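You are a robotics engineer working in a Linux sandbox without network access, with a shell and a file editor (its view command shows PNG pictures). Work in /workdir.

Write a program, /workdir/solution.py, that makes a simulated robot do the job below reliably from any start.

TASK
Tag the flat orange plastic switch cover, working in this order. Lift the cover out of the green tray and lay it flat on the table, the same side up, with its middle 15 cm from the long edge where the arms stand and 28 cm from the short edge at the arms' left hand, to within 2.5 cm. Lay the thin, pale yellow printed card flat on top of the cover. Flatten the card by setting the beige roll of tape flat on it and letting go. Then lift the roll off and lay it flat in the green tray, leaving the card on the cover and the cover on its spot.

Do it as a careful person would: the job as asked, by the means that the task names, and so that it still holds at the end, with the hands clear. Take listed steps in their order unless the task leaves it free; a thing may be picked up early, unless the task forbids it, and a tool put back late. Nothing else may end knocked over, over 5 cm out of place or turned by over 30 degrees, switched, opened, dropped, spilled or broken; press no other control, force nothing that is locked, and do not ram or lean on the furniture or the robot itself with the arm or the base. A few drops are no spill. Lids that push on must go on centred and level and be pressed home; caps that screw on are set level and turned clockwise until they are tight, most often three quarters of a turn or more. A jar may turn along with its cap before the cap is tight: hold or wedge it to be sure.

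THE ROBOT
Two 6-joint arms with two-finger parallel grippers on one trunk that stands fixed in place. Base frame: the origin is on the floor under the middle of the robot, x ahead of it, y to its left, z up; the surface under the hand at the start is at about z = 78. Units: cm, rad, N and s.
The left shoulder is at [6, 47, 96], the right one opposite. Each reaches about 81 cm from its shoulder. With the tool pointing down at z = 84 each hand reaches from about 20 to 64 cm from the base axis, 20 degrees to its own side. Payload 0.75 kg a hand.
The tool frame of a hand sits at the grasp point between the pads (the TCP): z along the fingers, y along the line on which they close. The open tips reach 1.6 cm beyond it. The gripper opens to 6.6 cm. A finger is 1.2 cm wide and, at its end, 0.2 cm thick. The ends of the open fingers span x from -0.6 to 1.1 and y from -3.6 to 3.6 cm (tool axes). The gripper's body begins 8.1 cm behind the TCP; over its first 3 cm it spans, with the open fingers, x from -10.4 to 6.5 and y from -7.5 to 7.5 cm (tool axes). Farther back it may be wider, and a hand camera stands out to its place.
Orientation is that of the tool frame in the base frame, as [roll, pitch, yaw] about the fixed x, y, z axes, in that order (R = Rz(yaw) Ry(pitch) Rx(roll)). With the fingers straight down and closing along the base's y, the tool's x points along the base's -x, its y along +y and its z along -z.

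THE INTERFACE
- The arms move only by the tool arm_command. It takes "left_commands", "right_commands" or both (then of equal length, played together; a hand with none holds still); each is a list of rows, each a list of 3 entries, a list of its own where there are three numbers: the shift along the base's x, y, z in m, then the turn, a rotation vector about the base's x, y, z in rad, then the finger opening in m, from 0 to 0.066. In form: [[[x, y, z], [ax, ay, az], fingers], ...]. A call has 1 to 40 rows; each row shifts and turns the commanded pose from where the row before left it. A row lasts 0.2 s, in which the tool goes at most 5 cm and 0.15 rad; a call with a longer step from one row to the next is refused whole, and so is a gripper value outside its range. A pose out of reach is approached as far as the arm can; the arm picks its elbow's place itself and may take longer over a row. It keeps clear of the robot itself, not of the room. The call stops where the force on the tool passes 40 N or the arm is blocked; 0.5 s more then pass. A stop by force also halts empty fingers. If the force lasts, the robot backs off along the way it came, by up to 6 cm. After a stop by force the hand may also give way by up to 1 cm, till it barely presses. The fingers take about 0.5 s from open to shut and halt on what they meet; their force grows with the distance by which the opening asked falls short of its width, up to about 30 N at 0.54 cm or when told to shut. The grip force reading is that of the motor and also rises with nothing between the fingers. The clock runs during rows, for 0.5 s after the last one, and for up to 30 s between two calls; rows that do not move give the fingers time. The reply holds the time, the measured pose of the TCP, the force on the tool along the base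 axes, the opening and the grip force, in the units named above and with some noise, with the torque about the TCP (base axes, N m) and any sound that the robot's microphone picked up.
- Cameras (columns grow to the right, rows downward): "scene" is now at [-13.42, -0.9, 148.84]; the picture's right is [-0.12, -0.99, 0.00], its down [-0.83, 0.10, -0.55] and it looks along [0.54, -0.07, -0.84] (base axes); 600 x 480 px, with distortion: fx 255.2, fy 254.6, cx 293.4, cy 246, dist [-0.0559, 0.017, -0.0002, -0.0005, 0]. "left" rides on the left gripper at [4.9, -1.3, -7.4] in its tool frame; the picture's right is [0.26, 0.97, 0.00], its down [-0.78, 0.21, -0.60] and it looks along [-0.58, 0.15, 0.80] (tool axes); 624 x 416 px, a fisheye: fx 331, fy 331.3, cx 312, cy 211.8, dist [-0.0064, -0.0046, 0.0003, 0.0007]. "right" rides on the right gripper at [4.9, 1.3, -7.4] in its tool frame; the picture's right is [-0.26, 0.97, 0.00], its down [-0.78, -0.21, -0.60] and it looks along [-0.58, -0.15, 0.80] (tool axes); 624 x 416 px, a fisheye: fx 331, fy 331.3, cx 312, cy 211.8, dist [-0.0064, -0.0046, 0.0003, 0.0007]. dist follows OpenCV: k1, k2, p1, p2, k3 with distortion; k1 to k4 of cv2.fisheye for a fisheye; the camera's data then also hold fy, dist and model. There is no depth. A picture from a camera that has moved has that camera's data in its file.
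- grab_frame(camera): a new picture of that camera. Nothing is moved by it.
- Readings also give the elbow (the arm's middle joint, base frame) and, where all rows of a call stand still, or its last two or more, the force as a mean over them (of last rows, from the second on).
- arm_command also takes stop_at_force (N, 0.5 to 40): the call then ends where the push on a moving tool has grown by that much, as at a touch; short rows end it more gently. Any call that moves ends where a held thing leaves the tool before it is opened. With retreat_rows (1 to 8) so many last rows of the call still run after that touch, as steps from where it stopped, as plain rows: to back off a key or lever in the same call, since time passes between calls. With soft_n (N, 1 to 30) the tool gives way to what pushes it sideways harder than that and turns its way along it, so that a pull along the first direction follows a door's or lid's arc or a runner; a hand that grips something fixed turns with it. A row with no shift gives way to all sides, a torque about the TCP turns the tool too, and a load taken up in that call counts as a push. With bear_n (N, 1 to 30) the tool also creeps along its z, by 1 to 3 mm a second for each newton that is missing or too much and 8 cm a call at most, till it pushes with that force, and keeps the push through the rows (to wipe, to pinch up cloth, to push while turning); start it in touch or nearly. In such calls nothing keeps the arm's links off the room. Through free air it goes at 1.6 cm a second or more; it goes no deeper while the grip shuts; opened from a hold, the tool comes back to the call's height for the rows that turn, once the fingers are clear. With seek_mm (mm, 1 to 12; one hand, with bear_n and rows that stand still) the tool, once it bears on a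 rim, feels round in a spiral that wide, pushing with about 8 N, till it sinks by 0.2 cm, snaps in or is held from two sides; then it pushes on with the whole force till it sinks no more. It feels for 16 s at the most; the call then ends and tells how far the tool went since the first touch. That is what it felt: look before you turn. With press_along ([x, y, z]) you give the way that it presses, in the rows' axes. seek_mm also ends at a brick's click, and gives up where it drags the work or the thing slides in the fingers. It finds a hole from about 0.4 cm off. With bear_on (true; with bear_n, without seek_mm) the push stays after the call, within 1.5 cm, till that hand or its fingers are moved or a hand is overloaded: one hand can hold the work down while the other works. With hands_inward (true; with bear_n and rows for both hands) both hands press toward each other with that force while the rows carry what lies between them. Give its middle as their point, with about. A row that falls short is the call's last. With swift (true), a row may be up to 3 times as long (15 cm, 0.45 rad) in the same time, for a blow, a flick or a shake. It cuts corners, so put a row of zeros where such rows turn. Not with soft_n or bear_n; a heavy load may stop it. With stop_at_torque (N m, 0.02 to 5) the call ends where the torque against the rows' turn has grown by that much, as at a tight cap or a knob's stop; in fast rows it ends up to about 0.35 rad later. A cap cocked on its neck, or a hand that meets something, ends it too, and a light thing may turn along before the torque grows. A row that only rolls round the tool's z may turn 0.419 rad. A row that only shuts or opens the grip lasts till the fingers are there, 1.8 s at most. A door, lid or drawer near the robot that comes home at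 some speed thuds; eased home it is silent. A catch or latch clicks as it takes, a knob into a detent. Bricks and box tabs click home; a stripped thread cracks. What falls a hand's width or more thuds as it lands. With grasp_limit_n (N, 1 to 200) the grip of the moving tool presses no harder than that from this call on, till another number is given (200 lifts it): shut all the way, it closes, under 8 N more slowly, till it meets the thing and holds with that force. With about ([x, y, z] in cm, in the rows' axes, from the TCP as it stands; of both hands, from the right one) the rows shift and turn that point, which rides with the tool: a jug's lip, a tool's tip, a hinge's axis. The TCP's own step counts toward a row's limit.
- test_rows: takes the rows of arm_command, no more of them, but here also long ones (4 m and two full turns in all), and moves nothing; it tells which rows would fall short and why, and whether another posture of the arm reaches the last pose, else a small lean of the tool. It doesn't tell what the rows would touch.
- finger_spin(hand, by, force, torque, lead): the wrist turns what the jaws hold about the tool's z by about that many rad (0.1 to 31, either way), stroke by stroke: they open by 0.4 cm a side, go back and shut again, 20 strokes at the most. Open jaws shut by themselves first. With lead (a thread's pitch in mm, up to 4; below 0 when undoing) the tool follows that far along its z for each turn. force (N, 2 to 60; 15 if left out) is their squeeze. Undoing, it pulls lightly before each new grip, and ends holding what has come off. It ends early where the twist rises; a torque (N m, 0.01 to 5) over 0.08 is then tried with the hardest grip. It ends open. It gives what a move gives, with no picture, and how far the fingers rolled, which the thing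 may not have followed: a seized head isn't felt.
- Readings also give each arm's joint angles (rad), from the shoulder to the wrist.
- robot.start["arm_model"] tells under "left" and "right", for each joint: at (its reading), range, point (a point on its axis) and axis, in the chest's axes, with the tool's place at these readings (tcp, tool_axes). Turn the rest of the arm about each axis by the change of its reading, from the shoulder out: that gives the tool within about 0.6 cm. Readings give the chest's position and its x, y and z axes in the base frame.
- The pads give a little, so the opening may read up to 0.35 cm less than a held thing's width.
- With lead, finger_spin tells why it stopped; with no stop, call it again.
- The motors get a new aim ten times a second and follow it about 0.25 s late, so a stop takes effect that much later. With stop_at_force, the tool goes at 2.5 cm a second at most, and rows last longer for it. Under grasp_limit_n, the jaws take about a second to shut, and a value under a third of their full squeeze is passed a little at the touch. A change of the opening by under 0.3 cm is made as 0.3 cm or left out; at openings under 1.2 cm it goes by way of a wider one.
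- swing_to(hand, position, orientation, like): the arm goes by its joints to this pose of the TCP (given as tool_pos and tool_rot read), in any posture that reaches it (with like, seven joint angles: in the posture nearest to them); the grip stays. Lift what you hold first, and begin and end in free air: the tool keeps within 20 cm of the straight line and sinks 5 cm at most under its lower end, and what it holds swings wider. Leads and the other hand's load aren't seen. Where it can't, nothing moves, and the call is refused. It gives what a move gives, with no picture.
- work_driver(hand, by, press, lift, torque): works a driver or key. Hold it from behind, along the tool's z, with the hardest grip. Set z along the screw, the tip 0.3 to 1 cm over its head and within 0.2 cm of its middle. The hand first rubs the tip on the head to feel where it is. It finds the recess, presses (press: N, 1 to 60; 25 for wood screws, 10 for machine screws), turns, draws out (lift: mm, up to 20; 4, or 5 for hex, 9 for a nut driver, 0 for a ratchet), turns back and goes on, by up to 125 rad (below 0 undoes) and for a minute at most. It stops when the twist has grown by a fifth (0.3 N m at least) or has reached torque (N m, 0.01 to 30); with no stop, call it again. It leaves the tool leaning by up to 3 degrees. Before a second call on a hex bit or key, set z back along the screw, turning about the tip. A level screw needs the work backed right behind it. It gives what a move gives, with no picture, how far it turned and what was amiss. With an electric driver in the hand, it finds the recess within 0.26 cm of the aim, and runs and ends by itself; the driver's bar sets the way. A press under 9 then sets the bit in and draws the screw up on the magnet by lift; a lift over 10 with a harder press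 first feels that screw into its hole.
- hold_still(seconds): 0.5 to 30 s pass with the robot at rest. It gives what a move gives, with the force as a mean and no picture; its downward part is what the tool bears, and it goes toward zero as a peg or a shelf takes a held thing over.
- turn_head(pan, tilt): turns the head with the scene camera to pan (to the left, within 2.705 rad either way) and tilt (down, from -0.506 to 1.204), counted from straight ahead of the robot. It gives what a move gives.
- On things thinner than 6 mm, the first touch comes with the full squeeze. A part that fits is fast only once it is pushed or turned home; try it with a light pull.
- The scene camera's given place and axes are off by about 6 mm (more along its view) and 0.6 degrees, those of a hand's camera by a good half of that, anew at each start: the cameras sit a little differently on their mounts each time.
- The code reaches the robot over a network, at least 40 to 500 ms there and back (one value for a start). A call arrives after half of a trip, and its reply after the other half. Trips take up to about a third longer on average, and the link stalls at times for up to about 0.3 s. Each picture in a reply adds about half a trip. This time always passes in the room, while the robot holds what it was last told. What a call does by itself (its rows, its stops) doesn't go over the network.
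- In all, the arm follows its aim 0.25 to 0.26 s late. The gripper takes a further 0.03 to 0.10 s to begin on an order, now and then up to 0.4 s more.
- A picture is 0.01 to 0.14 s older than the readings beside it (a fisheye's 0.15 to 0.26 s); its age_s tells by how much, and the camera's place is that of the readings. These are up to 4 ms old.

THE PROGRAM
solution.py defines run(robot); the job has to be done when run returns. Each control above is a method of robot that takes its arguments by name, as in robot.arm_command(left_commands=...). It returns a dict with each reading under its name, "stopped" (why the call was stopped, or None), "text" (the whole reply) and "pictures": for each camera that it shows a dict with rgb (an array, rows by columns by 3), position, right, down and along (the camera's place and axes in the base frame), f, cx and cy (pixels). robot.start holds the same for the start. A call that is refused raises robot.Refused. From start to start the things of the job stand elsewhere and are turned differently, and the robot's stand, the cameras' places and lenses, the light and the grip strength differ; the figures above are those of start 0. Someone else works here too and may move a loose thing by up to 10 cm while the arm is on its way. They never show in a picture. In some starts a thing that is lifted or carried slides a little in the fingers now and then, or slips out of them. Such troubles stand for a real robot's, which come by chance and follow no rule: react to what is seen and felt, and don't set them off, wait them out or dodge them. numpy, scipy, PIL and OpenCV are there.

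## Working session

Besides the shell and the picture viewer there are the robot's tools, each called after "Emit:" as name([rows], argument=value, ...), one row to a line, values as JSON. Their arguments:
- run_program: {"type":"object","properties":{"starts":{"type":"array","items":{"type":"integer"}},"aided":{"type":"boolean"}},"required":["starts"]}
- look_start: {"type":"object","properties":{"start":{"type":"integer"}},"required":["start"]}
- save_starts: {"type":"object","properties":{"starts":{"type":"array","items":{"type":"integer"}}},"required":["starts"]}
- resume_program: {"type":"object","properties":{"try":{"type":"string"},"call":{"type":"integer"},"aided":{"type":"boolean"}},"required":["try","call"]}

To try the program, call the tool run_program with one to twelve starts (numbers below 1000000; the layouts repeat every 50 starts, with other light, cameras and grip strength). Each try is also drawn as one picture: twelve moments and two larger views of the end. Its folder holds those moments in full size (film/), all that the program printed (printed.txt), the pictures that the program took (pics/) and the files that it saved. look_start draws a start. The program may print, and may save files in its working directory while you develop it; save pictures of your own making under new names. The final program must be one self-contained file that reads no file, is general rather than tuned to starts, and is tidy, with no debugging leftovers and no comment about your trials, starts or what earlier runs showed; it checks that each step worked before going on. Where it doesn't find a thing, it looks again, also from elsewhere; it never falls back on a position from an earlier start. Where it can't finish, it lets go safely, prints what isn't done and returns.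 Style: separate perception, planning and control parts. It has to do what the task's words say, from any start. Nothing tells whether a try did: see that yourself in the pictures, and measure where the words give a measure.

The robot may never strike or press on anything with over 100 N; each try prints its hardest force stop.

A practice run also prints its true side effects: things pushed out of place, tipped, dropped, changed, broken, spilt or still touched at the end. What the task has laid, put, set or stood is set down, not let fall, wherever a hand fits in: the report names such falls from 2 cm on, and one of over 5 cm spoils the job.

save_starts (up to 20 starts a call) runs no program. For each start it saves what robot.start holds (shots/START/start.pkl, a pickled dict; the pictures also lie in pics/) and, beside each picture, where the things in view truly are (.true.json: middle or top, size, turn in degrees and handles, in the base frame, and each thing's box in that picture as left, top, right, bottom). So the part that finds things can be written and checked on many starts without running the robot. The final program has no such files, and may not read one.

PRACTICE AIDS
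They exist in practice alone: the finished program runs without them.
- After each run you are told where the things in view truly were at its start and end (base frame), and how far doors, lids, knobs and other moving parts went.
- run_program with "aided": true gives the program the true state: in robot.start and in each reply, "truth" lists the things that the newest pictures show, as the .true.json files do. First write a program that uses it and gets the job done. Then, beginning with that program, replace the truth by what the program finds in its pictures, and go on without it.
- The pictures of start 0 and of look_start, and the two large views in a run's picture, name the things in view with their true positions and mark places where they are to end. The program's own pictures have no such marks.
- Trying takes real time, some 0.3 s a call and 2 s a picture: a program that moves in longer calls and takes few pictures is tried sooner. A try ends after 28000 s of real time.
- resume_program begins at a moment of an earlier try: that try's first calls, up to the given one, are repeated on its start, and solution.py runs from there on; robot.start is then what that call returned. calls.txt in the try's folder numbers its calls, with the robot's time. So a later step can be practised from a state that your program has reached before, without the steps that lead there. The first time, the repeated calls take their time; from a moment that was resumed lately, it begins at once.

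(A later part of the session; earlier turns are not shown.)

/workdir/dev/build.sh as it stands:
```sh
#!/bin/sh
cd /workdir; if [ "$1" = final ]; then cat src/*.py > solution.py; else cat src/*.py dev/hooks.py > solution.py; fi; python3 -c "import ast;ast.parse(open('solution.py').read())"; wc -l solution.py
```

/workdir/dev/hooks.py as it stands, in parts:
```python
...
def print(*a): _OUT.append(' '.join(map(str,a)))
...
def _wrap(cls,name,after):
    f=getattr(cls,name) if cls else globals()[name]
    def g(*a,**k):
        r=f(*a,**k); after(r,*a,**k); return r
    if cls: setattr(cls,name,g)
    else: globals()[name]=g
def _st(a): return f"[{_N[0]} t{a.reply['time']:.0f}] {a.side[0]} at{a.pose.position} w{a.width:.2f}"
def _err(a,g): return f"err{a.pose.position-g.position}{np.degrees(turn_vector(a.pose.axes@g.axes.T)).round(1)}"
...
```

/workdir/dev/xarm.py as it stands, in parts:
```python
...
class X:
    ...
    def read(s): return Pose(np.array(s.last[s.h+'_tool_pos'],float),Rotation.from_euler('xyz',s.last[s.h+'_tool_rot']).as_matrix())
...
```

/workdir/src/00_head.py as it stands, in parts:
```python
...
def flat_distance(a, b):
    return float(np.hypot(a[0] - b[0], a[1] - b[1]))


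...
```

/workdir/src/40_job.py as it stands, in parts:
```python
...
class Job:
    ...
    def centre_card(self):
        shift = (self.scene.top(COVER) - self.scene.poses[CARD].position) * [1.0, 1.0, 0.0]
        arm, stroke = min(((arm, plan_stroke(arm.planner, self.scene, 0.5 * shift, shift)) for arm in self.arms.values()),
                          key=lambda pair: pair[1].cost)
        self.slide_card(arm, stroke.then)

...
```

```bash
cd /workdir; cat src/30_arm.py src/40_job.py dev/hooks.py
```

```text
# ======================================================================================================
# Control
# ======================================================================================================

BACKLASH = np.array([0.001, 0.019, 0.007, 0.002, 0.004, 0.002])     # by how much each joint trails its command
PARKED = np.array([-0.05, -0.35, 1.75, 0.0, 1.3, 0.0])
STRETCHED = {wrist: np.array([-0.05, -0.15, 1.75, 0.0, 0.4 * wrist, 0.0]) for wrist in (WRIST_DOWN, WRIST_UP)}
PRESS = {"bear_n": 2.5, "press_along": [0.0, 0.0, -1.0]}


class Setback(Exception):
    """A step didn't go as planned."""


class Arm:
    """Moves one arm in closed loop and takes pictures with its camera."""

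    def __init__(self, robot, side):
        self.robot, self.side = robot, side
        self.planner = ArmPlanner(robot.start, side)
        self.model = self.planner.model
        self.reply = robot.start
        self.opening = FULL_OPENING
        self.slack = np.zeros(6)        # on which side of its play each joint rests, from -1 to 1
        self.mount = camera_offset(View(robot.start["pictures"][side]), self.reading, self.width)

    @property
    def reading(self):
        return Pose(np.array(self.reply[f"{self.side}_tool_pos"], float),
                    Rotation.from_euler("xyz", self.reply[f"{self.side}_tool_rot"]).as_matrix())

    @property
    def pose(self):
        return self.planner.bias.true(self.reading)

    @property
    def joints(self):
        return np.delete(np.array(self.reply[f"{self.side}_joint angles"], float), 2)

    @property
    def wrist(self):
        return WRIST_DOWN if self.joints[4] > 0 else WRIST_UP

    @property
    def width(self):
        return float(self.reply[f"{self.side}_gripper_width"])

    def view(self, load=None):
        """A picture from the hand, with the fingers and a load (points in the tool frame) marked as hidden."""
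        picture = self.robot.grab_frame(camera=self.side)["pictures"][self.side]
        if self.mount is None and self.width > FULL_OPENING - 0.2:
            self.mount = camera_offset(View(picture), self.reading, self.width)
        view = View(picture, 0.0 if self.mount is None else self.reading.axes @ self.mount)
        hide_fingers(view, self.reading, self.width)
        if load is not None:
            view.hide(silhouette(view, self.reading.place(load)), margin=7)
        return view

    def send(self, rows, **options):
        """Plays rows of shift (cm), turn and opening (cm). Tells whether they ran to their end."""
        rows = [[(np.asarray(shift, float) / 100).tolist(), np.asarray(swing, float).tolist(),
                 float(np.clip(opening / 100, 0.0, 0.066))] for shift, swing, opening in rows]
        for first in range(0, len(rows), 40):
            self.reply = self.robot.arm_command(**{f"{self.side}_commands": rows[first:first + 40]}, **options)
            if self.reply["stopped"]:
                return False
        return True

    def rest(self, rows=1):
        return [(np.zeros(3), np.zeros(3), self.opening)] * rows

    def grip(self, opening):
        self.opening = opening
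        self.send(self.rest(3))

    def follow(self, path, speed=2.0, openings=None, **options):
        """Goes through joint angles at a speed (cm a row), aiming ahead of each joint by its backlash."""
        path = np.vstack([self.joints, path])
        openings = np.full(len(path), self.opening) if openings is None else np.r_[openings[0], openings]
        slacks = [self.slack]
        for step in np.diff(path, axis=0):
            slacks.append(np.clip(slacks[-1] + step / 0.004, -1.0, 1.0))
        aims = path + BACKLASH * slacks
        poses = [self.model.forward(aim) for aim in aims]
        efforts = [max(np.linalg.norm(b.position - a.position) / speed,
                       np.linalg.norm(turn_vector(b.axes @ a.axes.T)) / 0.12, abs(change) / 0.8, 1e-6)
                   for a, b, change in zip(poses, poses[1:], np.diff(openings))]
        run = np.r_[0.0, np.cumsum(efforts)]
        stations = np.linspace(0.0, run[-1], 1 + int(np.ceil(run[-1])))
        table = np.column_stack([np.interp(stations, run, column) for column in np.c_[aims, openings].T])
        poses = [self.model.forward(row[:6]) for row in table]
        self.opening = float(openings[-1])
        finished = self.send([(b.position - a.position, turn_vector(b.axes @ a.axes.T), opening)
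                              for a, b, opening in zip(poses, poses[1:], table[1:, 6])] + self.rest(), **options)
        measured = np.clip((aims[-1] - self.joints) / BACKLASH, -1.0, 1.0)
        self.slack = np.where(np.abs(self.joints - path[0]) > 0.05, slacks[-1], measured)
        if not finished:
            raise Setback(f"the {self.side} arm was stopped: {self.reply['stopped']}")

    def glide(self, *poses, speed=2.0, openings=None):
        """Goes in straight lines through tool poses, with the given opening reached at each."""
        openings = [self.opening] * len(poses) if openings is None else openings
        path, widths = [], []
        for a, b, before, after in zip((self.pose, *poses), poses, (self.opening, *openings), openings):
            length = max(np.linalg.norm(b.position - a.position), 15.0 * np.linalg.norm(turn_vector(b.axes @ a.axes.T)))
            for share in np.linspace(0.0, 1.0, 2 + int(length / 0.4))[1:]:
                path.append(self.planner.posture(a.toward(b, share), self.wrist))
                widths.append(before + share * (after - before))
        if any(joints is None for joints in path):
            raise Setback(f"a place is out of the {self.side} arm's reach")
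        self.follow(path, speed, widths)

    def settle(self, goal, tolerance=0.3, across=0.3, speed=2.0):
        """Goes to a pose and corrects until it's within a tolerance, and within another along the closing line."""
        for _ in range(6):
            self.glide(goal, speed=speed)
            error = goal.local(self.pose.position)
            if np.linalg.norm(error) < tolerance and abs(error[1]) < across:
                break

    def rise(self, height):
        """Goes up, drawing the hand in toward the shoulder where the arm would otherwise be too short."""
        inward = unit((self.model.shoulder - self.pose.position) * [1.0, 1.0, 0.0])
        goals = [self.pose.raised(height).shifted(share * height * inward) for share in (0.0, 0.2, 0.5, 1.0)]
        self.glide(next((goal for goal in goals if self.planner.posture(goal, self.wrist) is not None), goals[0]))

    def swing(self, joints, around):
        self.follow(self.planner.swing(self.joints, joints, self.opening, around)[1:], speed=4.0)

    def park(self, around):
        parked = PARKED if self.wrist == WRIST_DOWN else STRETCHED[WRIST_UP]
        if np.abs(self.joints - parked).max() > 0.2:
            self.swing(parked, around)

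    def bend_wrist(self, wrist, around):
        """Takes the wrist through its straight posture, high up where there's room."""
        for _ in range(3):
            if wrist == self.wrist:
                return
            self.swing(STRETCHED[-wrist], around)
            goal = self.model.forward(STRETCHED[wrist])
            try:
                self.reply = self.robot.swing_to(hand=self.side, position=goal.position.tolist(),
                                                 orientation=Rotation.from_matrix(goal.axes).as_euler("xyz").tolist(),
                                                 like=np.insert(STRETCHED[wrist], 2, 0.0).tolist())
            except self.robot.Refused:
                self.follow([STRETCHED[wrist]])
        if wrist != self.wrist:
            raise Setback(f"the {self.side} wrist can't be bent the other way")

    def swing_to(self, pose, around, wrist=WRIST_DOWN):
        """Goes by the joints to a pose."""
        if np.linalg.norm(turn_vector(pose.axes @ self.pose.axes.T)) > 0.5:
            self.planner.bias = Bias(np.eye(3), 0.0)
        joints = self.planner.posture(pose, wrist)
        if joints is None:
            raise Setback(f"a place is out of the {self.side} arm's reach")
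        self.bend_wrist(wrist, around)
        self.swing(joints, around)

    def touch_down(self):
        """Sinks until the hand bears lightly on something."""
        for rows in (10, 5, 5, 5, 5):
            before = self.pose.position[2]
            self.send(self.rest(rows), **PRESS)
            self.slack[1] = 1.0
            if before - self.pose.position[2] < 0.15:
                return

    def rub(self, shift):
        """Moves the fingertips by a level shift while they bear on what's under them, and ends without side strain."""
        start, asked = self.pose.position, np.zeros(3)
        for share in (0.9, 0.8, 0.8, 0.8, 0.8):
            missing = (start + shift - self.pose.position) * [1.0, 1.0, 0.0]
            if np.linalg.norm(missing) < 0.25:
                break
            count = 1 + int(np.linalg.norm(missing) / 0.5)
            self.send([(share * missing / count, np.zeros(3), self.opening)] * count + self.rest(), **PRESS)
            asked += share * missing
        strain = (start + asked - self.pose.position) * [1.0, 1.0, 0.0]
        count = 1 + int(np.linalg.norm(strain))
        self.send([(-strain / count, np.zeros(3), self.opening)] * count)



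HEAD_POSES = ((0.05, 0.95), (0.3, 0.85), (-0.2, 1.05), (0.15, 1.15))
CLEARANCE = {COVER: 2.5, CARD: 2.0, ROLL: 3.8}      # kept around a carried thing, which may slide in the fingers


class Job:
    """The steps of the job. Each begins from a fresh survey, and is judged by the next one."""

    def __init__(self, robot):
        self.robot = robot
        self.arms = {side: Arm(robot, side) for side in ("left", "right")}
        self.surveyed = None    # the scene as the head saw it last
        self.scene = Scene(Pose.flat(30.0, 40.0, TABLE_Z), {})      # the same, corrected by what the hands see
        self.busy = None        # the arm that is down at the table

    def around(self, **choice):
        return Surroundings(self.scene, **choice)

    # Looking

    def survey(self):
        """Takes the arms out of the way and looks at the table from the head."""
        for arm in self.arms.values():
            arm.park(self.around())
        self.busy = None
        for pan, tilt in HEAD_POSES:
            self.robot.turn_head(pan=pan, tilt=tilt)
            scene = read_scene(self.robot.grab_frame(camera="scene")["pictures"]["scene"], self.surveyed)
            if scene is not None:
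                self.surveyed = self.scene = scene
                return scene
        raise Setback("not all things were found on the table")

    def glance(self, shape, expected):
        """Where the head now sees a level thing, or None if it's too much hidden."""
        view = View(self.robot.grab_frame(camera="scene")["pictures"]["scene"])
        hide_room(view, self.surveyed.corner)
        return inspect(view, shape, expected, LEVEL)

    def check_unmoved(self, shape):
        seen = self.glance(shape, self.surveyed.poses[shape])
        if seen is not None and flat_distance(seen.position, self.surveyed.poses[shape].position) > 1.0:
            raise Setback(f"the {shape.name} has been moved")

    def look(self, arm, shape, doubt, load=None):
        """Sees a thing from a hand. A small shift is the cameras' disagreement and moves the whole scene with it."""
        found = locate(arm.view(load), arm.reading, arm.planner.bias, shape, self.scene.poses[shape], doubt)
        if found is None:
            raise Setback(f"the {arm.side} hand doesn't see the {shape.name} where it was")
        pose, arm.planner.bias = found
        shift = pose.position - self.scene.poses[shape].position
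        self.scene = self.scene.shifted(shift).with_pose(shape, pose)

    def approach(self, arm, pose, wrist=WRIST_DOWN):
        arm.grip(FULL_OPENING)
        self.busy = arm
        arm.swing_to(pose, self.around(), wrist)

    # The cover and the roll

    def pick(self, arm, shape, leg):
        """Takes a thing as planned, and gives its pose in the tool frame."""
        self.scene = self.scene.with_pose(shape, leg.pick)

        def grasp(back=0.0):
            tool = self.scene.poses[shape] @ leg.grip
            return tool.shifted(-back * tool.axes[:, 2])

        self.approach(arm, viewpoint(grasp().axes, self.scene.top(shape)))
        self.look(arm, shape, FIRST_LOOK)
        above = (shape.height - leg.grip.place([0.0, 0.0, TIP])[2] + 1.0) / -grasp().axes[2, 2]
        arm.glide(grasp(above + 3.0), openings=[grip_opening(shape)])
        for _ in range(4):
            arm.settle(grasp(above), across=0.1)
            self.look(arm, shape, LATER_LOOK)
            if abs(grasp().local(arm.pose.position)[1]) < (0.13 if shape is COVER else 0.4):
                break
        arm.glide(grasp(), speed=1.0)
        if np.linalg.norm(arm.pose.position - grasp().position) > 0.35:
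            arm.glide(grasp(), speed=1.0)
        if arm.pose.position[2] - grasp().position[2] > 0.7:
            raise Setback(f"the fingers didn't get down around the {shape.name}")
        arm.grip(0.0)
        self.check_hold(arm, shape)
        held = arm.pose.inverse() @ self.scene.poses[shape]
        return held.shifted([0.0, (leg.grip.inverse().position - held.position)[1], 0.0])

    @staticmethod
    def check_hold(arm, shape):
        thickness = COVER.width if shape is COVER else (ROLL.width - ROLL.hollow.width) / 2
        if not thickness - 0.7 < arm.width < thickness + 0.9:
            raise Setback(f"the {shape.name} isn't in the {arm.side} hand")

    def look_in_hand(self, arm, shape, held):
        self.check_hold(arm, shape)
        seen = inspect(arm.view(), shape, arm.reading @ held, IN_HAND, arm.reading.place([0.0, 0.0, TIP]))
        return held if seen is None else arm.reading.inverse() @ seen

    def put(self, arm, shape, held, leg):
        """Carries a held thing in stages, looking whether it has slid in the fingers, and sets it down."""
        def around():
            return self.around(without=[shape], close=[COVER, CARD])

        def goal():
            return landing(arm.planner, around(), shape, held, leg, self.scene.corner.place(target))

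        target = self.surveyed.corner.local(leg.place.position)
        for _ in range(14):
            path = arm.planner.carry(arm.pose, goal(), held.place(shape.skeleton), around(), CLEARANCE[shape])
            if path is None:
                raise Setback(f"no way was found to carry the {shape.name}")
            stage = path[:1] if path[0].position[2] - arm.pose.position[2] > 1.1 else path[:7]
            arm.glide(*stage)
            held = self.look_in_hand(arm, shape, held)
            if len(stage) == len(path):
                break
        believed = arm.pose @ held
        seen = self.glance(shape, believed.shifted(self.surveyed.corner.position - self.scene.corner.position))
        if seen is not None:
            self.scene = self.surveyed.shifted((believed.position - seen.position) * [1.0, 1.0, 0.0])
        arm.settle(goal().raised(1.2), tolerance=0.5, across=0.5)
        arm.touch_down()
        self.check_hold(arm, shape)
        self.scene = self.scene.with_pose(shape, Pose(self.scene.corner.place(target), leg.place.axes))
        arm.grip(grip_opening(shape))
        arm.glide(arm.pose.shifted(-7.0 * arm.pose.axes[:, 2]), speed=1.2)

    def bring(self, shape, position, yaw=None):
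        """Brings a thing to a position, or to where the other arm can take it on."""
        leg = plan_transfer([arm.planner for arm in self.arms.values()], self.scene, shape, position, yaw)
        if leg is None:
            raise Setback(f"no way was found to move the {shape.name}")
        arm = self.arms[leg.side]
        self.put(arm, shape, self.pick(arm, shape, leg), leg)

    # The card

    def slide_card(self, arm, stroke):
        self.approach(arm, viewpoint(stroke.axes, self.scene.poses[CARD].position))
        self.look(arm, CARD, FIRST_LOOK)
        tool = at_finger(self.scene.poses[CARD].position + stroke.point, stroke.axes)
        arm.glide(tool.raised(3.5), openings=[0.0])
        arm.settle(tool.raised(1.0), tolerance=0.5, across=0.5)
        arm.touch_down()
        self.check_unmoved(CARD)
        arm.rub(stroke.shift)
        arm.rise(5.0)

    def take_card(self, arm, pinch):
        """Takes the overhanging card by its faces, and gives the grip."""
        azimuth = azimuth_of(pinch.opened)
        forward = heading(azimuth)

        def look(doubt):
            self.look(arm, CARD, doubt)
            choice = cheapest(pinch_choices(arm.planner, self.scene, [azimuth], [pinch.dip]))
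            if choice.then is None:
                raise Setback("no way was found to take the card")
            return choice.then

        self.approach(arm, pinch.opened.shifted(-5.0 * forward).raised(5.0), WRIST_UP)
        pinch = look(FIRST_LOOK)
        arm.settle(pinch.opened.shifted(-3.0 * forward), tolerance=0.4, across=0.4)
        pinch = look(LATER_LOOK)
        arm.settle(pinch.opened, tolerance=0.3, speed=1.0)
        held = pinch.grip.inverse().shifted((arm.pose.local(pinch.opened.position)) * [1.0, 0.0, 1.0])
        arm.glide(arm.pose.shifted(pinch.shut.position - pinch.opened.position), openings=[1.4])
        arm.grip(0.0)
        if not shows_card(arm.view(), arm.reading @ held):
            raise Setback("the card isn't in the left hand")
        return held.inverse()

    def lay_card(self, arm, grip):
        """Carries the held card over the cover, rests its far end there and lowers the near end on a finger."""
        laying = plan_laying(arm.planner, self.scene, grip).then
        if laying is None:
            raise Setback("no way was found to lay the card")
        hover = laying.tool(0.0).shifted(-2.0 * heading(laying.azimuth) + 2.5 * laying.tool(0.0).axes[:, 0] + 2.5 * UP)
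        path = arm.planner.carry(arm.pose, hover, grip.inverse().place(CARD.skeleton), self.around(without=[CARD]), CLEARANCE[CARD], WRIST_UP)
        if path is None:
            raise Setback("no way was found to carry the card")
        arm.glide(*path)
        self.look(arm, COVER, FIRST_LOOK, load=grip.inverse().place(1.1 * CARD.corners))
        laying = plan_laying(arm.planner, self.scene, grip, [laying.azimuth]).then
        arm.glide(laying.tool(0.0).raised(2.0))
        arm.settle(laying.tool(0.0).raised(0.3), speed=1.0)
        shares = np.linspace(0.2, 1.0, 5)
        arm.glide(*map(laying.tool, shares), openings=shares * FULL_OPENING, speed=0.4)
        arm.glide(arm.pose.shifted(-3.0 * heading(laying.azimuth)), speed=0.8)
        self.scene = self.scene.with_pose(CARD, laying.card)
        arm.glide(arm.pose.shifted(-2.0 * heading(laying.azimuth)).raised(6.0))

    def move_card(self):
        """Takes the card and lays it on the cover if it stands out far enough; else slides it toward the edge."""
        arm = self.arms["left"]
        pinch, drag = plan_pinch(arm.planner, self.scene), plan_drag(arm.planner, self.scene)
        if pinch.cost < drag.cost + 1.0:
            self.lay_card(arm, self.take_card(arm, pinch.then))
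        elif drag.cost < np.inf:
            self.slide_card(arm, drag.then)
        else:
            raise Setback("no way was found to get at the card")

    def centre_card(self):
        shift = (self.scene.top(COVER) - self.scene.poses[CARD].position) * [1.0, 1.0, 0.0]
        arm, stroke = min(((arm, plan_stroke(arm.planner, self.scene, 0.5 * shift, shift)) for arm in self.arms.values()),
                          key=lambda pair: pair[1].cost)
        self.slide_card(arm, stroke.then)

    def let_go(self):
        """After a setback: sets down whatever is held, opens the hand and takes it up."""
        arm = self.busy
        if arm is None:
            return
        if arm.opening == 0.0 and arm.width > 0.5:
            arm.touch_down()
            arm.grip(min(FULL_OPENING, arm.width + 2.5))
        elif arm.wrist == WRIST_UP:
            arm.grip(FULL_OPENING)
        arm.glide(arm.pose.shifted(-4.0 * arm.pose.axes[:, 2]), speed=1.0)
        arm.rise(5.0)


def run(robot):
    job = Job(robot)
    flattened = False
    for _ in range(16):
        try:
            scene = job.survey()
            cover, card, roll = (scene.poses[shape] for shape in (COVER, CARD, ROLL))
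            laid = scene.lies_on(CARD) is COVER
            flattened = laid and (flattened or scene.lies_on(ROLL) is COVER)
            if not laid and flat_distance(cover.position, scene.spot) > 1.3:
                job.bring(COVER, scene.spot, card.yaw + 0.8)
            elif not laid:
                job.move_card()
            elif not flattened and flat_distance(card.position, cover.position) > 1.2:
                job.centre_card()
            elif not flattened:
                job.bring(ROLL, scene.top(COVER))
            elif scene.lies_on(ROLL) is not TRAY:
                job.bring(ROLL, scene.poses[TRAY].place([0.0, 0.0, TRAY.floor]))
            else:
                print("Done.")
                return
        except (Setback, robot.Refused) as trouble:
            print(f"Setback: {trouble}")
            try:
                job.let_go()
            except (Setback, robot.Refused) as trouble:
                print(f"Setback: {trouble}")

# ---- development hooks ----
import pickle, traceback, sys
np.set_printoptions(precision=2,suppress=True,linewidth=220)
_NAMES={'blank switch cover':COVER,'head route card':CARD,'tape roll':ROLL,'moulder good tray':TRAY}
import builtins
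_OUT=[]
def print(*a): _OUT.append(' '.join(map(str,a)))
_LOG=[]; _T={}; _N=[0]; _LAST={}
def _p(p): return 'None' if p is None else f"{p.position}y{np.degrees(p.yaw):.0f}"+(f"t{np.degrees(p.tilt):.1f}" if p.tilt>1e-3 else '')
def _t(shape): 
    t=_T.get(shape)
    return '' if t is None else f"T{t['centre']}y{t['yaw']:.0f}t{t['tilt']}z{t['foot_top_z']}"+('' if t['n']==_N[0] else '(old)')
class _Robot:
    def __init__(s,r): s._r=r; s.start=r.start; s.Refused=r.Refused
    def __getattr__(s,n):
        f=getattr(s._r,n)
        def g(**kw):
            _N[0]+=1; r=f(**kw)
            for t in r.get('truth',[]) or []:
                if t['name'] in _NAMES and 'centre' in t: _T[_NAMES[t['name']]]={**t,'n':_N[0]}
            if 'left_tool_pos' in r: _LAST.update(r)
            if n=='grab_frame': print(f"   pic {_N[0]} {kw['camera']}",*[sh.name+_t(sh) for sh in (COVER,CARD,ROLL) if sh in _T and _T[sh]['n']==_N[0]])
            extra=[k for k in r if k not in s.start and k not in ('truth','taken','stopped','text','pictures') and 'mean' not in k and 'allow' not in k]
            if r.get('stopped') or extra: print(f"   !! {_N[0]} {n} stopped={r.get('stopped')}",[(k,str(r[k])[:150]) for k in extra])
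            _LOG.append((_N[0],n,kw,{k:v for k,v in r.items() if k not in ('pictures','text')},{k:{a:b for a,b in v.items() if a!='rgb'} for k,v in (r.get('pictures') or {}).items()}))
            return r
        return g
def _wrap(cls,name,after):
    f=getattr(cls,name) if cls else globals()[name]
    def g(*a,**k):
        r=f(*a,**k); after(r,*a,**k); return r
    if cls: setattr(cls,name,g)
    else: globals()[name]=g
def _st(a): return f"[{_N[0]} t{a.reply['time']:.0f}] {a.side[0]} at{a.pose.position} w{a.width:.2f}"
def _err(a,g): return f"err{a.pose.position-g.position}{np.degrees(turn_vector(a.pose.axes@g.axes.T)).round(1)}"
_wrap(Arm,'glide',lambda r,a,*p,**k: print(' ',_st(a),sys._getframe(2).f_code.co_name,_err(a,p[-1])))
_wrap(Arm,'swing_to',lambda r,a,p,*x,**k: print(' ',_st(a),'swing_to',_err(a,p),'q',a.joints))
_wrap(Arm,'touch_down',lambda r,a: print(' ',_st(a),'touch_down','F',a.reply.get(a.side+'_mean force')))
_wrap(Arm,'rub',lambda r,a,s: print(' ',_st(a),'rub',s))
_wrap(Arm,'grip',lambda r,a,w: print(' ',_st(a),'grip',w,a.reply[a.side+'_finger_force']))
_F=[None]
_FINDS=[]
def _raw(p): return (p.position,p.axes)
def _fd(r,v,sh,e):
    _F[0]=r; _FINDS.append((_N[0],sh.name,_raw(v.camera),np.packbits(v.hidden),_raw(e.pose),e.sideways,e.height,e.tilt,e.pivot,r and _raw(r.pose)))
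_wrap(None,'find',_fd)
def _f(): return 'nofit' if _F[0] is None else f"vis{_F[0].visible:.2f} m{_F[0].matched:.2f} odd{_F[0].oddness:.1f}"
_wrap(None,'locate',lambda r,v,rd,b,sh,p,d: print('  locate',sh.name,'exp',_p(p),'->',r and (_p(r[0])+f" lean{np.degrees(turn_vector(r[1].lean)).round(1)} rise{r[1].rise:.2f}"),_f()))
_wrap(None,'inspect',lambda r,v,sh,p,d,*a: print('  inspect',sh.name,'rel',r and (str((p.inverse()@r).position)+str(np.degrees(turn_vector((p.inverse()@r).axes)).round(1))),_f()))
_wrap(Job,'survey',lambda r,j,*a,**k: print('SURVEY corner',_p(j.scene.corner),*[f"{s.name}{_p(p and j.scene.corner.inverse()@p)}" for s,p in j.scene.poses.items()]))
_wrap(None,'plan_transfer',lambda r,P,sc,sh,*a: print('LEG',sh.name,r and f"{r.side} tilt{np.degrees(np.arccos(-r.grip.axes[2,2])):.0f}{'lo' if r.grip.axes[0,0]<0 else 'hi'} {_p(r.pick)} -> {_p(r.place)}"))
_wrap(None,'plan_drag',lambda r,*a: print('DRAG',round(r.cost,1),r.then and (r.then.shift,np.degrees(np.arccos(-r.then.axes[2,2])).round())))
def _lay(r,pl,sc,g,*a):
    if sys._getframe(2).f_code.co_name!='plan_pinch': l=r.then; print('LAY',l and f"az{np.degrees(l.azimuth):.0f} dip{np.degrees(l.dip):.0f} card{_p(l.card)} cover{_p(sc.poses[COVER])} cost{r.cost:.1f}")
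_wrap(None,'plan_laying',_lay)
def _pin(r,pl,sc,*a):
    if sys._getframe(2).f_code.co_name!='plan_drag': p=r.then; print('PINCH',p and f"az{np.degrees(azimuth_of(p.opened)):.0f} dip{np.degrees(p.dip):.0f} grip{p.grip.position} cost{r.cost:.1f}")
_wrap(None,'plan_pinch',_pin)
_wrap(None,'shows_card',lambda r,*a: print('  shows_card',r))
_run=run
def run(robot):
    try: _run(_Robot(robot))
    except Exception: print(traceback.format_exc()[-1500:])
    pickle.dump(_LOG,open('log.pkl','wb')); pickle.dump(_FINDS,open('finds.pkl','wb')); open('dbg.txt','w').write('\n'.join(_OUT)+'\n')
    builtins.print(' | '.join([l[:70] for l in _OUT if not l.startswith((' ','SURVEY','LEG','DRAG','PINCH','LAY','STEP'))][:6]))
```

View /workdir/start0/pics/000_scene.png

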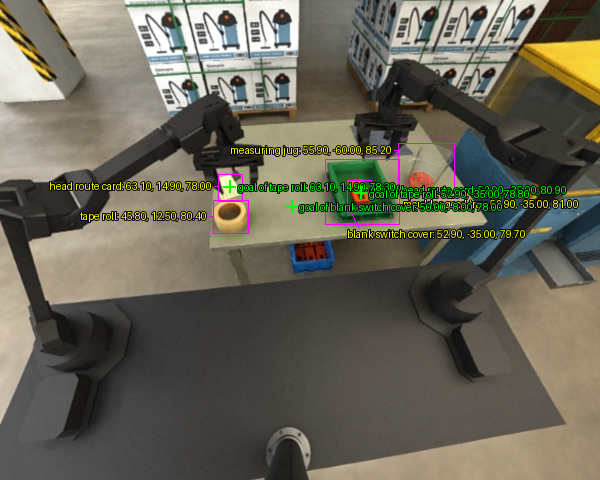

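```bash
cd /workdir; ls runs/011_start3 runs/009_start0; cat dev/lg.sh dev/R.py dev/fr.py; ls shots | tr '\n' ' '
```

```text
runs/009_start0:
calls.txt
film
film.png
log.pkl
pics
printed.txt
solution.py

runs/011_start3:
calls.txt
dbg.txt
film
film.png
finds.pkl
log.pkl
pics
printed.txt
solution.py
#!/bin/sh
# lg.sh rundir from to : condensed log
f=/workdir/runs/$1/dbg.txt; [ -f $f ] || f=/workdir/runs/$1/printed.txt
python3 - "$f" "${2:-0}" "${3:-9999}" "${4:-}" <<'P'
import sys,re
n=0; last={}
for l in open(sys.argv[1]):
    l=l.rstrip(); m=re.match(r'\s*(?:\[|pic |!! )(\d+)',l)
    if m: n=int(m.group(1))
    if l.lstrip().startswith('pic'):
        out=[]
        for name,val in re.findall(r'(cover|card|roll|tray)T(\[.*?\]y-?\d+t\d+z\[.*?\])',l):
            if last.get(name)!=val: out.append(name+val)
            last[name]=val
        l=' '.join(l.split()[:3])+' '+' '.join(out)
    if int(sys.argv[2])<=n<=int(sys.argv[3]):
        if sys.argv[4]!='v' and re.match(r'\s*\[',l) and ('settle' in l or 'rise' in l or 'grip 6.6' in l): continue
        print(re.sub(r'  +',' ',l)[:200])
P
import sys,glob,pickle,json,re,os,cv2,numpy as np
src=''.join(open(f).read() for f in sorted(glob.glob('/workdir/src/*.py')))
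exec(compile(src,'src','exec'),globals())
np.set_printoptions(precision=2,suppress=True,linewidth=200)
NAMES={'blank switch cover':COVER,'head route card':CARD,'tape roll':ROLL,'moulder good tray':TRAY}
class _U(pickle.Unpickler):
    def find_class(s,m,n): return globals()[n] if n in ('Pose','Expectation','Bias','Doubt','Scene','Shape') else super().find_class(m,n)
def rdir(run): return run if os.path.isdir(run) else '/workdir/runs/'+run
def load(run):
    d=rdir(run); L=_U(open(d+'/log.pkl','rb')).load()
    files=sorted(f for f in glob.glob(d+'/pics/*.png') if not os.path.basename(f).startswith('000_'))
    out={}; k=0
    for n,name,kw,r,p in L:
        if name=='grab_frame':
            c=kw['camera']
            while k<len(files) and c not in os.path.basename(files[k]): k+=1
            if k<len(files): out[n]=dict(file=files[k],meta=p[c],reply=r,camera=c); k+=1
    return out
def pic(e): return {**e['meta'],'rgb':cv2.imread(e['file'])[...,::-1].copy()}
def truth(e): return {NAMES[t['name']]:t for t in e['reply'].get('truth',[]) if t['name'] in NAMES and 'centre' in t}
def montage(ims,n=3,sc=0.8,out='/tmp/m.png'):
    res=[]
    for label,im in ims:
        im=np.ascontiguousarray(im)
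        if im.shape[:2]==(480,600): im=im[70:290,170:500]
        im=cv2.resize(im,(int(624*sc),int(416*sc)),interpolation=cv2.INTER_AREA if im.shape[1]>624*sc else cv2.INTER_CUBIC)
        cv2.putText(im,label,(3,16),0,0.5,(255,0,255),2); res.append(im)
    while len(res)%n: res.append(np.zeros_like(res[0]))
    cv2.imwrite(out,np.vstack([np.hstack(res[i:i+n]) for i in range(0,len(res),n)]))
if __name__=='__main__':
    ims=[]
    for a in sys.argv[3:]:
        run,ns=a.split(':'); P=load(run)
        ims+=[(f'{run[-7:]}:{n}',cv2.imread(P[int(n)]['file'])) for n in ns.split(',')]
    montage(ims,int(sys.argv[1]),float(sys.argv[2]))
# replays logged finds: fr.py list RUNGLOB... | fr.py show cols scale run:n,n ...
exec(open('/workdir/dev/R.py').read().split("if __name__")[0])
from multiprocessing import Pool
SH={s.name:s for s in (COVER,CARD,ROLL,TRAY)}
def cases(run):
    P=load(run)
    for n,name,cam,hid,ep,sw,h,t,piv,res in pickle.load(open(rdir(run)+'/finds.pkl','rb')):
        if n not in P: continue
        def mk(n=n,cam=cam,hid=hid):
            v=View(pic(P[n])); v.camera=Pose(*cam)
            old=np.unpackbits(hid)[:v.hidden.size].reshape(v.hidden.shape)>0
            if v.fisheye:
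                r=P[n]['reply']; side=P[n]['camera']
            v.hidden=old
            return v
        yield n,SH[name],mk,Expectation(Pose(*ep),sw,h,t,piv),res and Pose(*res),P[n]
def draw(im,v,sh,pose,col):
    for pts in [sh.corners]+([ROLL.hollow.rim(ROLL.height)] if sh is ROLL else []):
        for x,y in outline_pixels(v,pose.place(pts),160): cv2.circle(im,(int(round(x)),int(round(y))),0,col,-1)
def allfits(v,sh,e):
    got=[]; g=globals(); m=g['match']
    def spy(*a): r=m(*a); got.append((r,a[2])); return r
    g['match']=spy
    try: r=find(v,sh,e)
    finally: g['match']=m
    return r,got
def desc(s,e):
    rel=e.pose.inverse()@s.pose
    return f"vis{s.visible:.2f} m{s.matched:.2f} odd{s.oddness:.1f} d{rel.position.round(1)} r{np.degrees(turn_vector(rel.axes)).round(0)}"
def one(a):
    run,thr=a; out=[]; tot=0
    for n,sh,mk,e,res,E in cases(run):
        if E['camera']=='scene' and e.sideways!=LEVEL.sideways: continue
        tot+=1; r,got=allfits(mk(),sh,e)
        if r is None or r.matched<thr or r.oddness>2.5:
            b=max(got,key=lambda x:x[0].merit)[0] if got else None
            out.append(f"{os.path.basename(run)}:{n} {E['camera'][0]} {sh.name} t{e.tilt} "+('OK '+desc(r,e) if r else 'NONE '+(desc(b,e) if b else '')))
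    return tot,out
if __name__=='__main__':
    if sys.argv[1]=='list':
        runs=sorted(sum([glob.glob('/workdir/runs/'+a) for a in sys.argv[3:]],[])); T=0;B=0
        with Pool(2) as p:
            for t,o in p.map(one,[(r,float(sys.argv[2])) for r in runs]):
                T+=t;B+=len(o)
                if o: print('\n'.join(o))
        print(B,'of',T)
    else:
        ims=[]
        for a in sys.argv[4:]:
            run,ns=a.split(':'); ns=[int(n) for n in ns.split(',')]
            for n,sh,mk,e,res,E in cases(run):
                if n not in ns or (E['camera']=='scene' and e.sideways!=LEVEL.sideways): continue
                v=mk(); im=cv2.imread(E['file']); r,got=allfits(v,sh,e)
                im[v.hidden]=im[v.hidden]//2+np.array([60,0,0],np.uint8)
                draw(im,v,sh,e.pose,(255,255,0))
                if got:
                    b,px=max(got,key=lambda x:x[0].merit)
                    for x,y in px: im[int(np.clip(round(y),0,v.rows-1)),int(np.clip(round(x),0,v.columns-1))]=(255,0,255)
                    draw(im,v,sh,b.pose,(0,255,0) if r else (0,0,255)); print(run,n,sh.name,'OK' if r else 'NONE',desc(b,e))
                ims.append((f'{run[-7:]}:{n}',im))
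        montage(ims,int(sys.argv[2]),float(sys.argv[3]))
0 1 10 11 12 13 14 15 16 17 18 19 2 20 21 22 23 24 25 26 27 28 29 3 4 5 6 7 8 9 
```

```bash
cd /workdir; python3 - <<'E'
import re
s=open('src/40_job.py').read()
s=s.replace("""            elif not flattened and flat_distance(card.position, cover.position) > 1.2:
                job.centre_card()
""","")
open('src/40_job.py','w').write(s)
h=open('dev/hooks.py').read()
h=h.replace("_run=run\n","""def _snap(r,a,*p,**k):
    if sys._getframe(2).f_code.co_name=='lay_card' and _T: a.robot.grab_frame(camera='scene')
_run=run
""")
h=h.replace("_wrap(Arm,'glide',lambda r,a,*p,**k: print(' ',_st(a),sys._getframe(2).f_code.co_name,_err(a,p[-1])))",
"""def _gl(r,a,*p,**k):
    who=sys._getframe(2).f_code.co_name; print(' ',_st(a),who,_err(a,p[-1]))
    if who=='lay_card' and _T: a.robot.grab_frame(camera='scene')
_wrap(Arm,'glide',_gl)""")
h=h.replace("""def _snap(r,a,*p,**k):
    if sys._getframe(2).f_code.co_name=='lay_card' and _T: a.robot.grab_frame(camera='scene')
""","")
open('dev/hooks.py','w').write(h)
E
dev/build.sh
```

```text
1601 solution.py
```

Emit:
run_program(starts=[1,3,4,5,7,8], aided=true)

```text
start 1: the program ran to its end; ended at 231 s after 133 calls; force stops 0; side effects: none; picture: runs/012_start1/film.png
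truly, at the start (base frame, cm): blank switch cover middle [45.0, -39.3, 79.7], turned 0.0 degrees; moulder table top [50.0, -30.0, 78.0], turned 0.0 degrees; head route card middle [58.6, 14.2, 78.0], turned -90.0 degrees; tape roll middle [35.6, 3.9, 80.4], turned 37.0 degrees; moulder good tray top [45.0, -39.3, 78.8], turned 0.0 degrees; moulder good tray middle [45.0, -39.3, 81.0], turned 0.0 degrees
truly, at the end (base frame, cm): blank switch cover middle [44.7, -8.4, 78.9], turned -45.0 degrees; moulder table top [50.0, -30.0, 78.0], turned 0.0 degrees; head route card middle [44.3, -8.0, 79.8], turned -38.0 degrees; tape roll middle [45.5, -39.1, 81.2], turned 23.0 degrees; moulder good tray top [45.0, -39.3, 78.8], turned 0.0 degrees; measuring jug middle [48.0, -64.2, 85.2], turned 90.0 degrees; moulder good tray middle [45.0, -39.3, 81.0], turned 0.0 degrees
Done.

start 3: the program ran to its end; ended at 362 s after 209 calls; force stops 0; side effects: none; picture: runs/012_start3/film.png
truly, at the start (base frame, cm): blank switch cover middle [41.9, -30.0, 79.7], turned 0.0 degrees; moulder table top [50.0, -25.0, 78.0], turned 0.0 degrees; head route card middle [57.7, 18.3, 78.0], turned -43.0 degrees; tape roll middle [35.7, 14.7, 80.4], turned -13.0 degrees; moulder good tray top [41.9, -30.0, 78.8], turned 0.0 degrees; moulder good tray middle [41.9, -30.0, 81.0], turned 0.0 degrees; measuring jug middle [44.9, -55.0, 85.2], turned 90.0 degrees
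truly, at the end (base frame, cm): blank switch cover middle [45.4, -2.7, 78.9], turned 31.0 degrees; moulder table top [50.0, -25.0, 78.0], turned 0.0 degrees; head route card middle [48.1, -3.9, 79.8], turned 30.0 degrees; tape roll middle [41.7, -29.9, 81.2], turned 27.0 degrees; moulder good tray top [41.9, -30.0, 78.8], turned 0.0 degrees; measuring jug middle [44.9, -55.0, 85.2], turned 90.0 degrees; moulder good tray middle [41.9, -30.0, 81.0], turned 0.0 degrees
Setback: the left hand doesn't see the card where it was | Setback: the left hand doesn't see the card where it was | Setback: the left hand doesn't see the card where it was | Setback: the left hand doesn't see the card where it was | Setback: the left hand doesn't see the card where it was | Setback: the left hand doesn't see the card where it was

start 4: the program ran to its end; ended at 252 s after 177 calls; force stops 0; side effects: route card doesn't lie flat; picture: runs/012_start4/film.png
truly, at the start (base frame, cm): blank switch cover middle [52.2, -35.0, 79.7], turned 0.0 degrees; moulder table top [50.0, -30.0, 78.0], turned 0.0 degrees; head route card middle [61.8, 15.0, 78.0], turned -9.0 degrees; tape roll middle [40.2, 9.4, 80.4], turned 128.0 degrees; moulder good tray top [52.2, -35.0, 78.8], turned 0.0 degrees; moulder good tray middle [52.2, -35.0, 81.0], turned 0.0 degrees
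truly, at the end (base frame, cm): blank switch cover middle [45.2, -7.5, 78.9], turned 32.0 degrees; moulder table top [50.0, -30.0, 78.0], turned 0.0 degrees; head route card middle [47.9, -11.6, 79.2], turned 32.0 degrees; tape roll middle [40.2, 9.4, 80.4], turned 128.0 degrees; moulder good tray top [52.2, -35.0, 78.8], turned 0.0 degrees; measuring jug middle [55.2, -60.0, 85.2], turned 90.0 degrees; moulder good tray middle [52.2, -35.0, 81.0], turned 0.0 degrees
Setback: not all things were found on the table | Setback: not all things were found on the table | Setback: not all things were found on the table | Setback: not all things were found on the table | Setback: not all things were found on the table | Setback: not all things were found on the table

start 5: the program ran to its end; ended at 278 s after 180 calls; force stops 0; side effects: tape roll was dropped, not set down; route card doesn't lie flat; tape roll doesn't lie flat; tape roll was let fall 10 cm into its place; picture: runs/012_start5/film.png
truly, at the start (base frame, cm): blank switch cover middle [47.5, -30.0, 79.7], turned 0.0 degrees; moulder table top [50.0, -25.0, 78.0], turned 0.0 degrees; head route card middle [60.4, 19.2, 78.0], turned 171.0 degrees; tape roll middle [41.5, 9.0, 80.4], turned -179.0 degrees; moulder good tray top [47.5, -30.0, 78.8], turned 0.0 degrees; moulder good tray middle [47.5, -30.0, 81.0], turned 0.0 degrees; measuring jug middle [50.5, -55.0, 85.2], turned 90.0 degrees
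truly, at the end (base frame, cm): blank switch cover middle [46.4, -4.2, 78.9], turned 52.0 degrees; moulder table top [50.0, -25.0, 78.0], turned 0.0 degrees; head route card middle [49.8, -7.2, 79.5], turned -157.0 degrees; tape roll middle [45.2, 1.4, 81.6], turned -152.0 degrees; moulder good tray top [47.5, -30.0, 78.8], turned 0.0 degrees; moulder good tray middle [47.5, -30.0, 81.0], turned 0.0 degrees
Setback: no way was found to carry the roll | Setback: a place is out of the right arm's reach | Setback: a place is out of the right arm's reach | Setback: a place is out of the right arm's reach | Setback: a place is out of the right arm's reach | Setback: a place is out of the right arm's reach

start 7: the program ran to its end; ended at 379 s after 171 calls; force stops 0; side effects: none; picture: runs/012_start7/film.png
truly, at the start (base frame, cm): blank switch cover middle [45.0, -26.7, 79.7], turned 0.0 degrees; moulder table top [50.0, -25.0, 78.0], turned 0.0 degrees; head route card middle [63.6, 17.5, 78.0], turned -119.0 degrees; tape roll middle [45.9, 14.3, 80.4], turned 35.0 degrees; moulder good tray top [45.0, -26.7, 78.8], turned 0.0 degrees; moulder good tray middle [45.0, -26.7, 81.0], turned 0.0 degrees
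truly, at the end (base frame, cm): blank switch cover middle [45.1, -3.2, 78.9], turned 89.0 degrees; moulder table top [50.0, -25.0, 78.0], turned 0.0 degrees; head route card middle [63.7, 20.5, 78.0], turned -120.0 degrees; tape roll middle [45.9, 14.3, 80.4], turned 35.0 degrees; moulder good tray top [45.0, -26.7, 78.8], turned 0.0 degrees; measuring jug middle [48.0, -51.7, 85.2], turned 90.0 degrees; moulder good tray middle [45.0, -26.7, 81.0], turned 0.0 degrees
Setback: the left hand doesn't see the card where it was | Setback: the left hand doesn't see the card where it was | Setback: the left hand doesn't see the card where it was | Setback: the left hand doesn't see the card where it was | Setback: the left hand doesn't see the card where it was | Setback: the left hand doesn't see the card where it was

start 8: the program ran to its end; ended at 180 s after 121 calls; force stops 1, the hardest at 40 N; side effects: blank cover tipped; blank cover was dropped, not set down; blank switch cover was let fall 11 cm into its place; picture: runs/012_start8/film.png
truly, at the start (base frame, cm): blank switch cover middle [50.0, -30.3, 79.7], turned 0.0 degrees; moulder table top [55.0, -20.0, 78.0], turned 0.0 degrees; head route card middle [68.7, 17.5, 78.0], turned 111.0 degrees; tape roll middle [46.2, 15.0, 80.4], turned 166.0 degrees; moulder good tray top [50.0, -30.3, 78.8], turned 0.0 degrees; moulder good tray middle [50.0, -30.3, 81.0], turned 0.0 degrees
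truly, at the end (base frame, cm): blank switch cover middle [47.9, 5.0, 78.9], turned -153.0 degrees; moulder table top [55.0, -20.0, 78.0], turned 0.0 degrees; head route card middle [68.7, 17.5, 78.0], turned 111.0 degrees; tape roll middle [46.2, 15.0, 80.4], turned 166.0 degrees; moulder good tray top [50.0, -30.3, 78.8], turned 0.0 degrees; measuring jug middle [53.0, -55.3, 85.2], turned 90.0 degrees; moulder good tray middle [50.0, -30.3, 81.0], turned 0.0 degrees
Setback: the right hand doesn't see the cover where it was | Setback: the right arm was stopped: stopped in row 7 (right hand): the | Setback: no way was found to carry the cover | Setback: no way was found to move the cover | Setback: no way was found to move the cover | Setback: no way was found to move the cover
```

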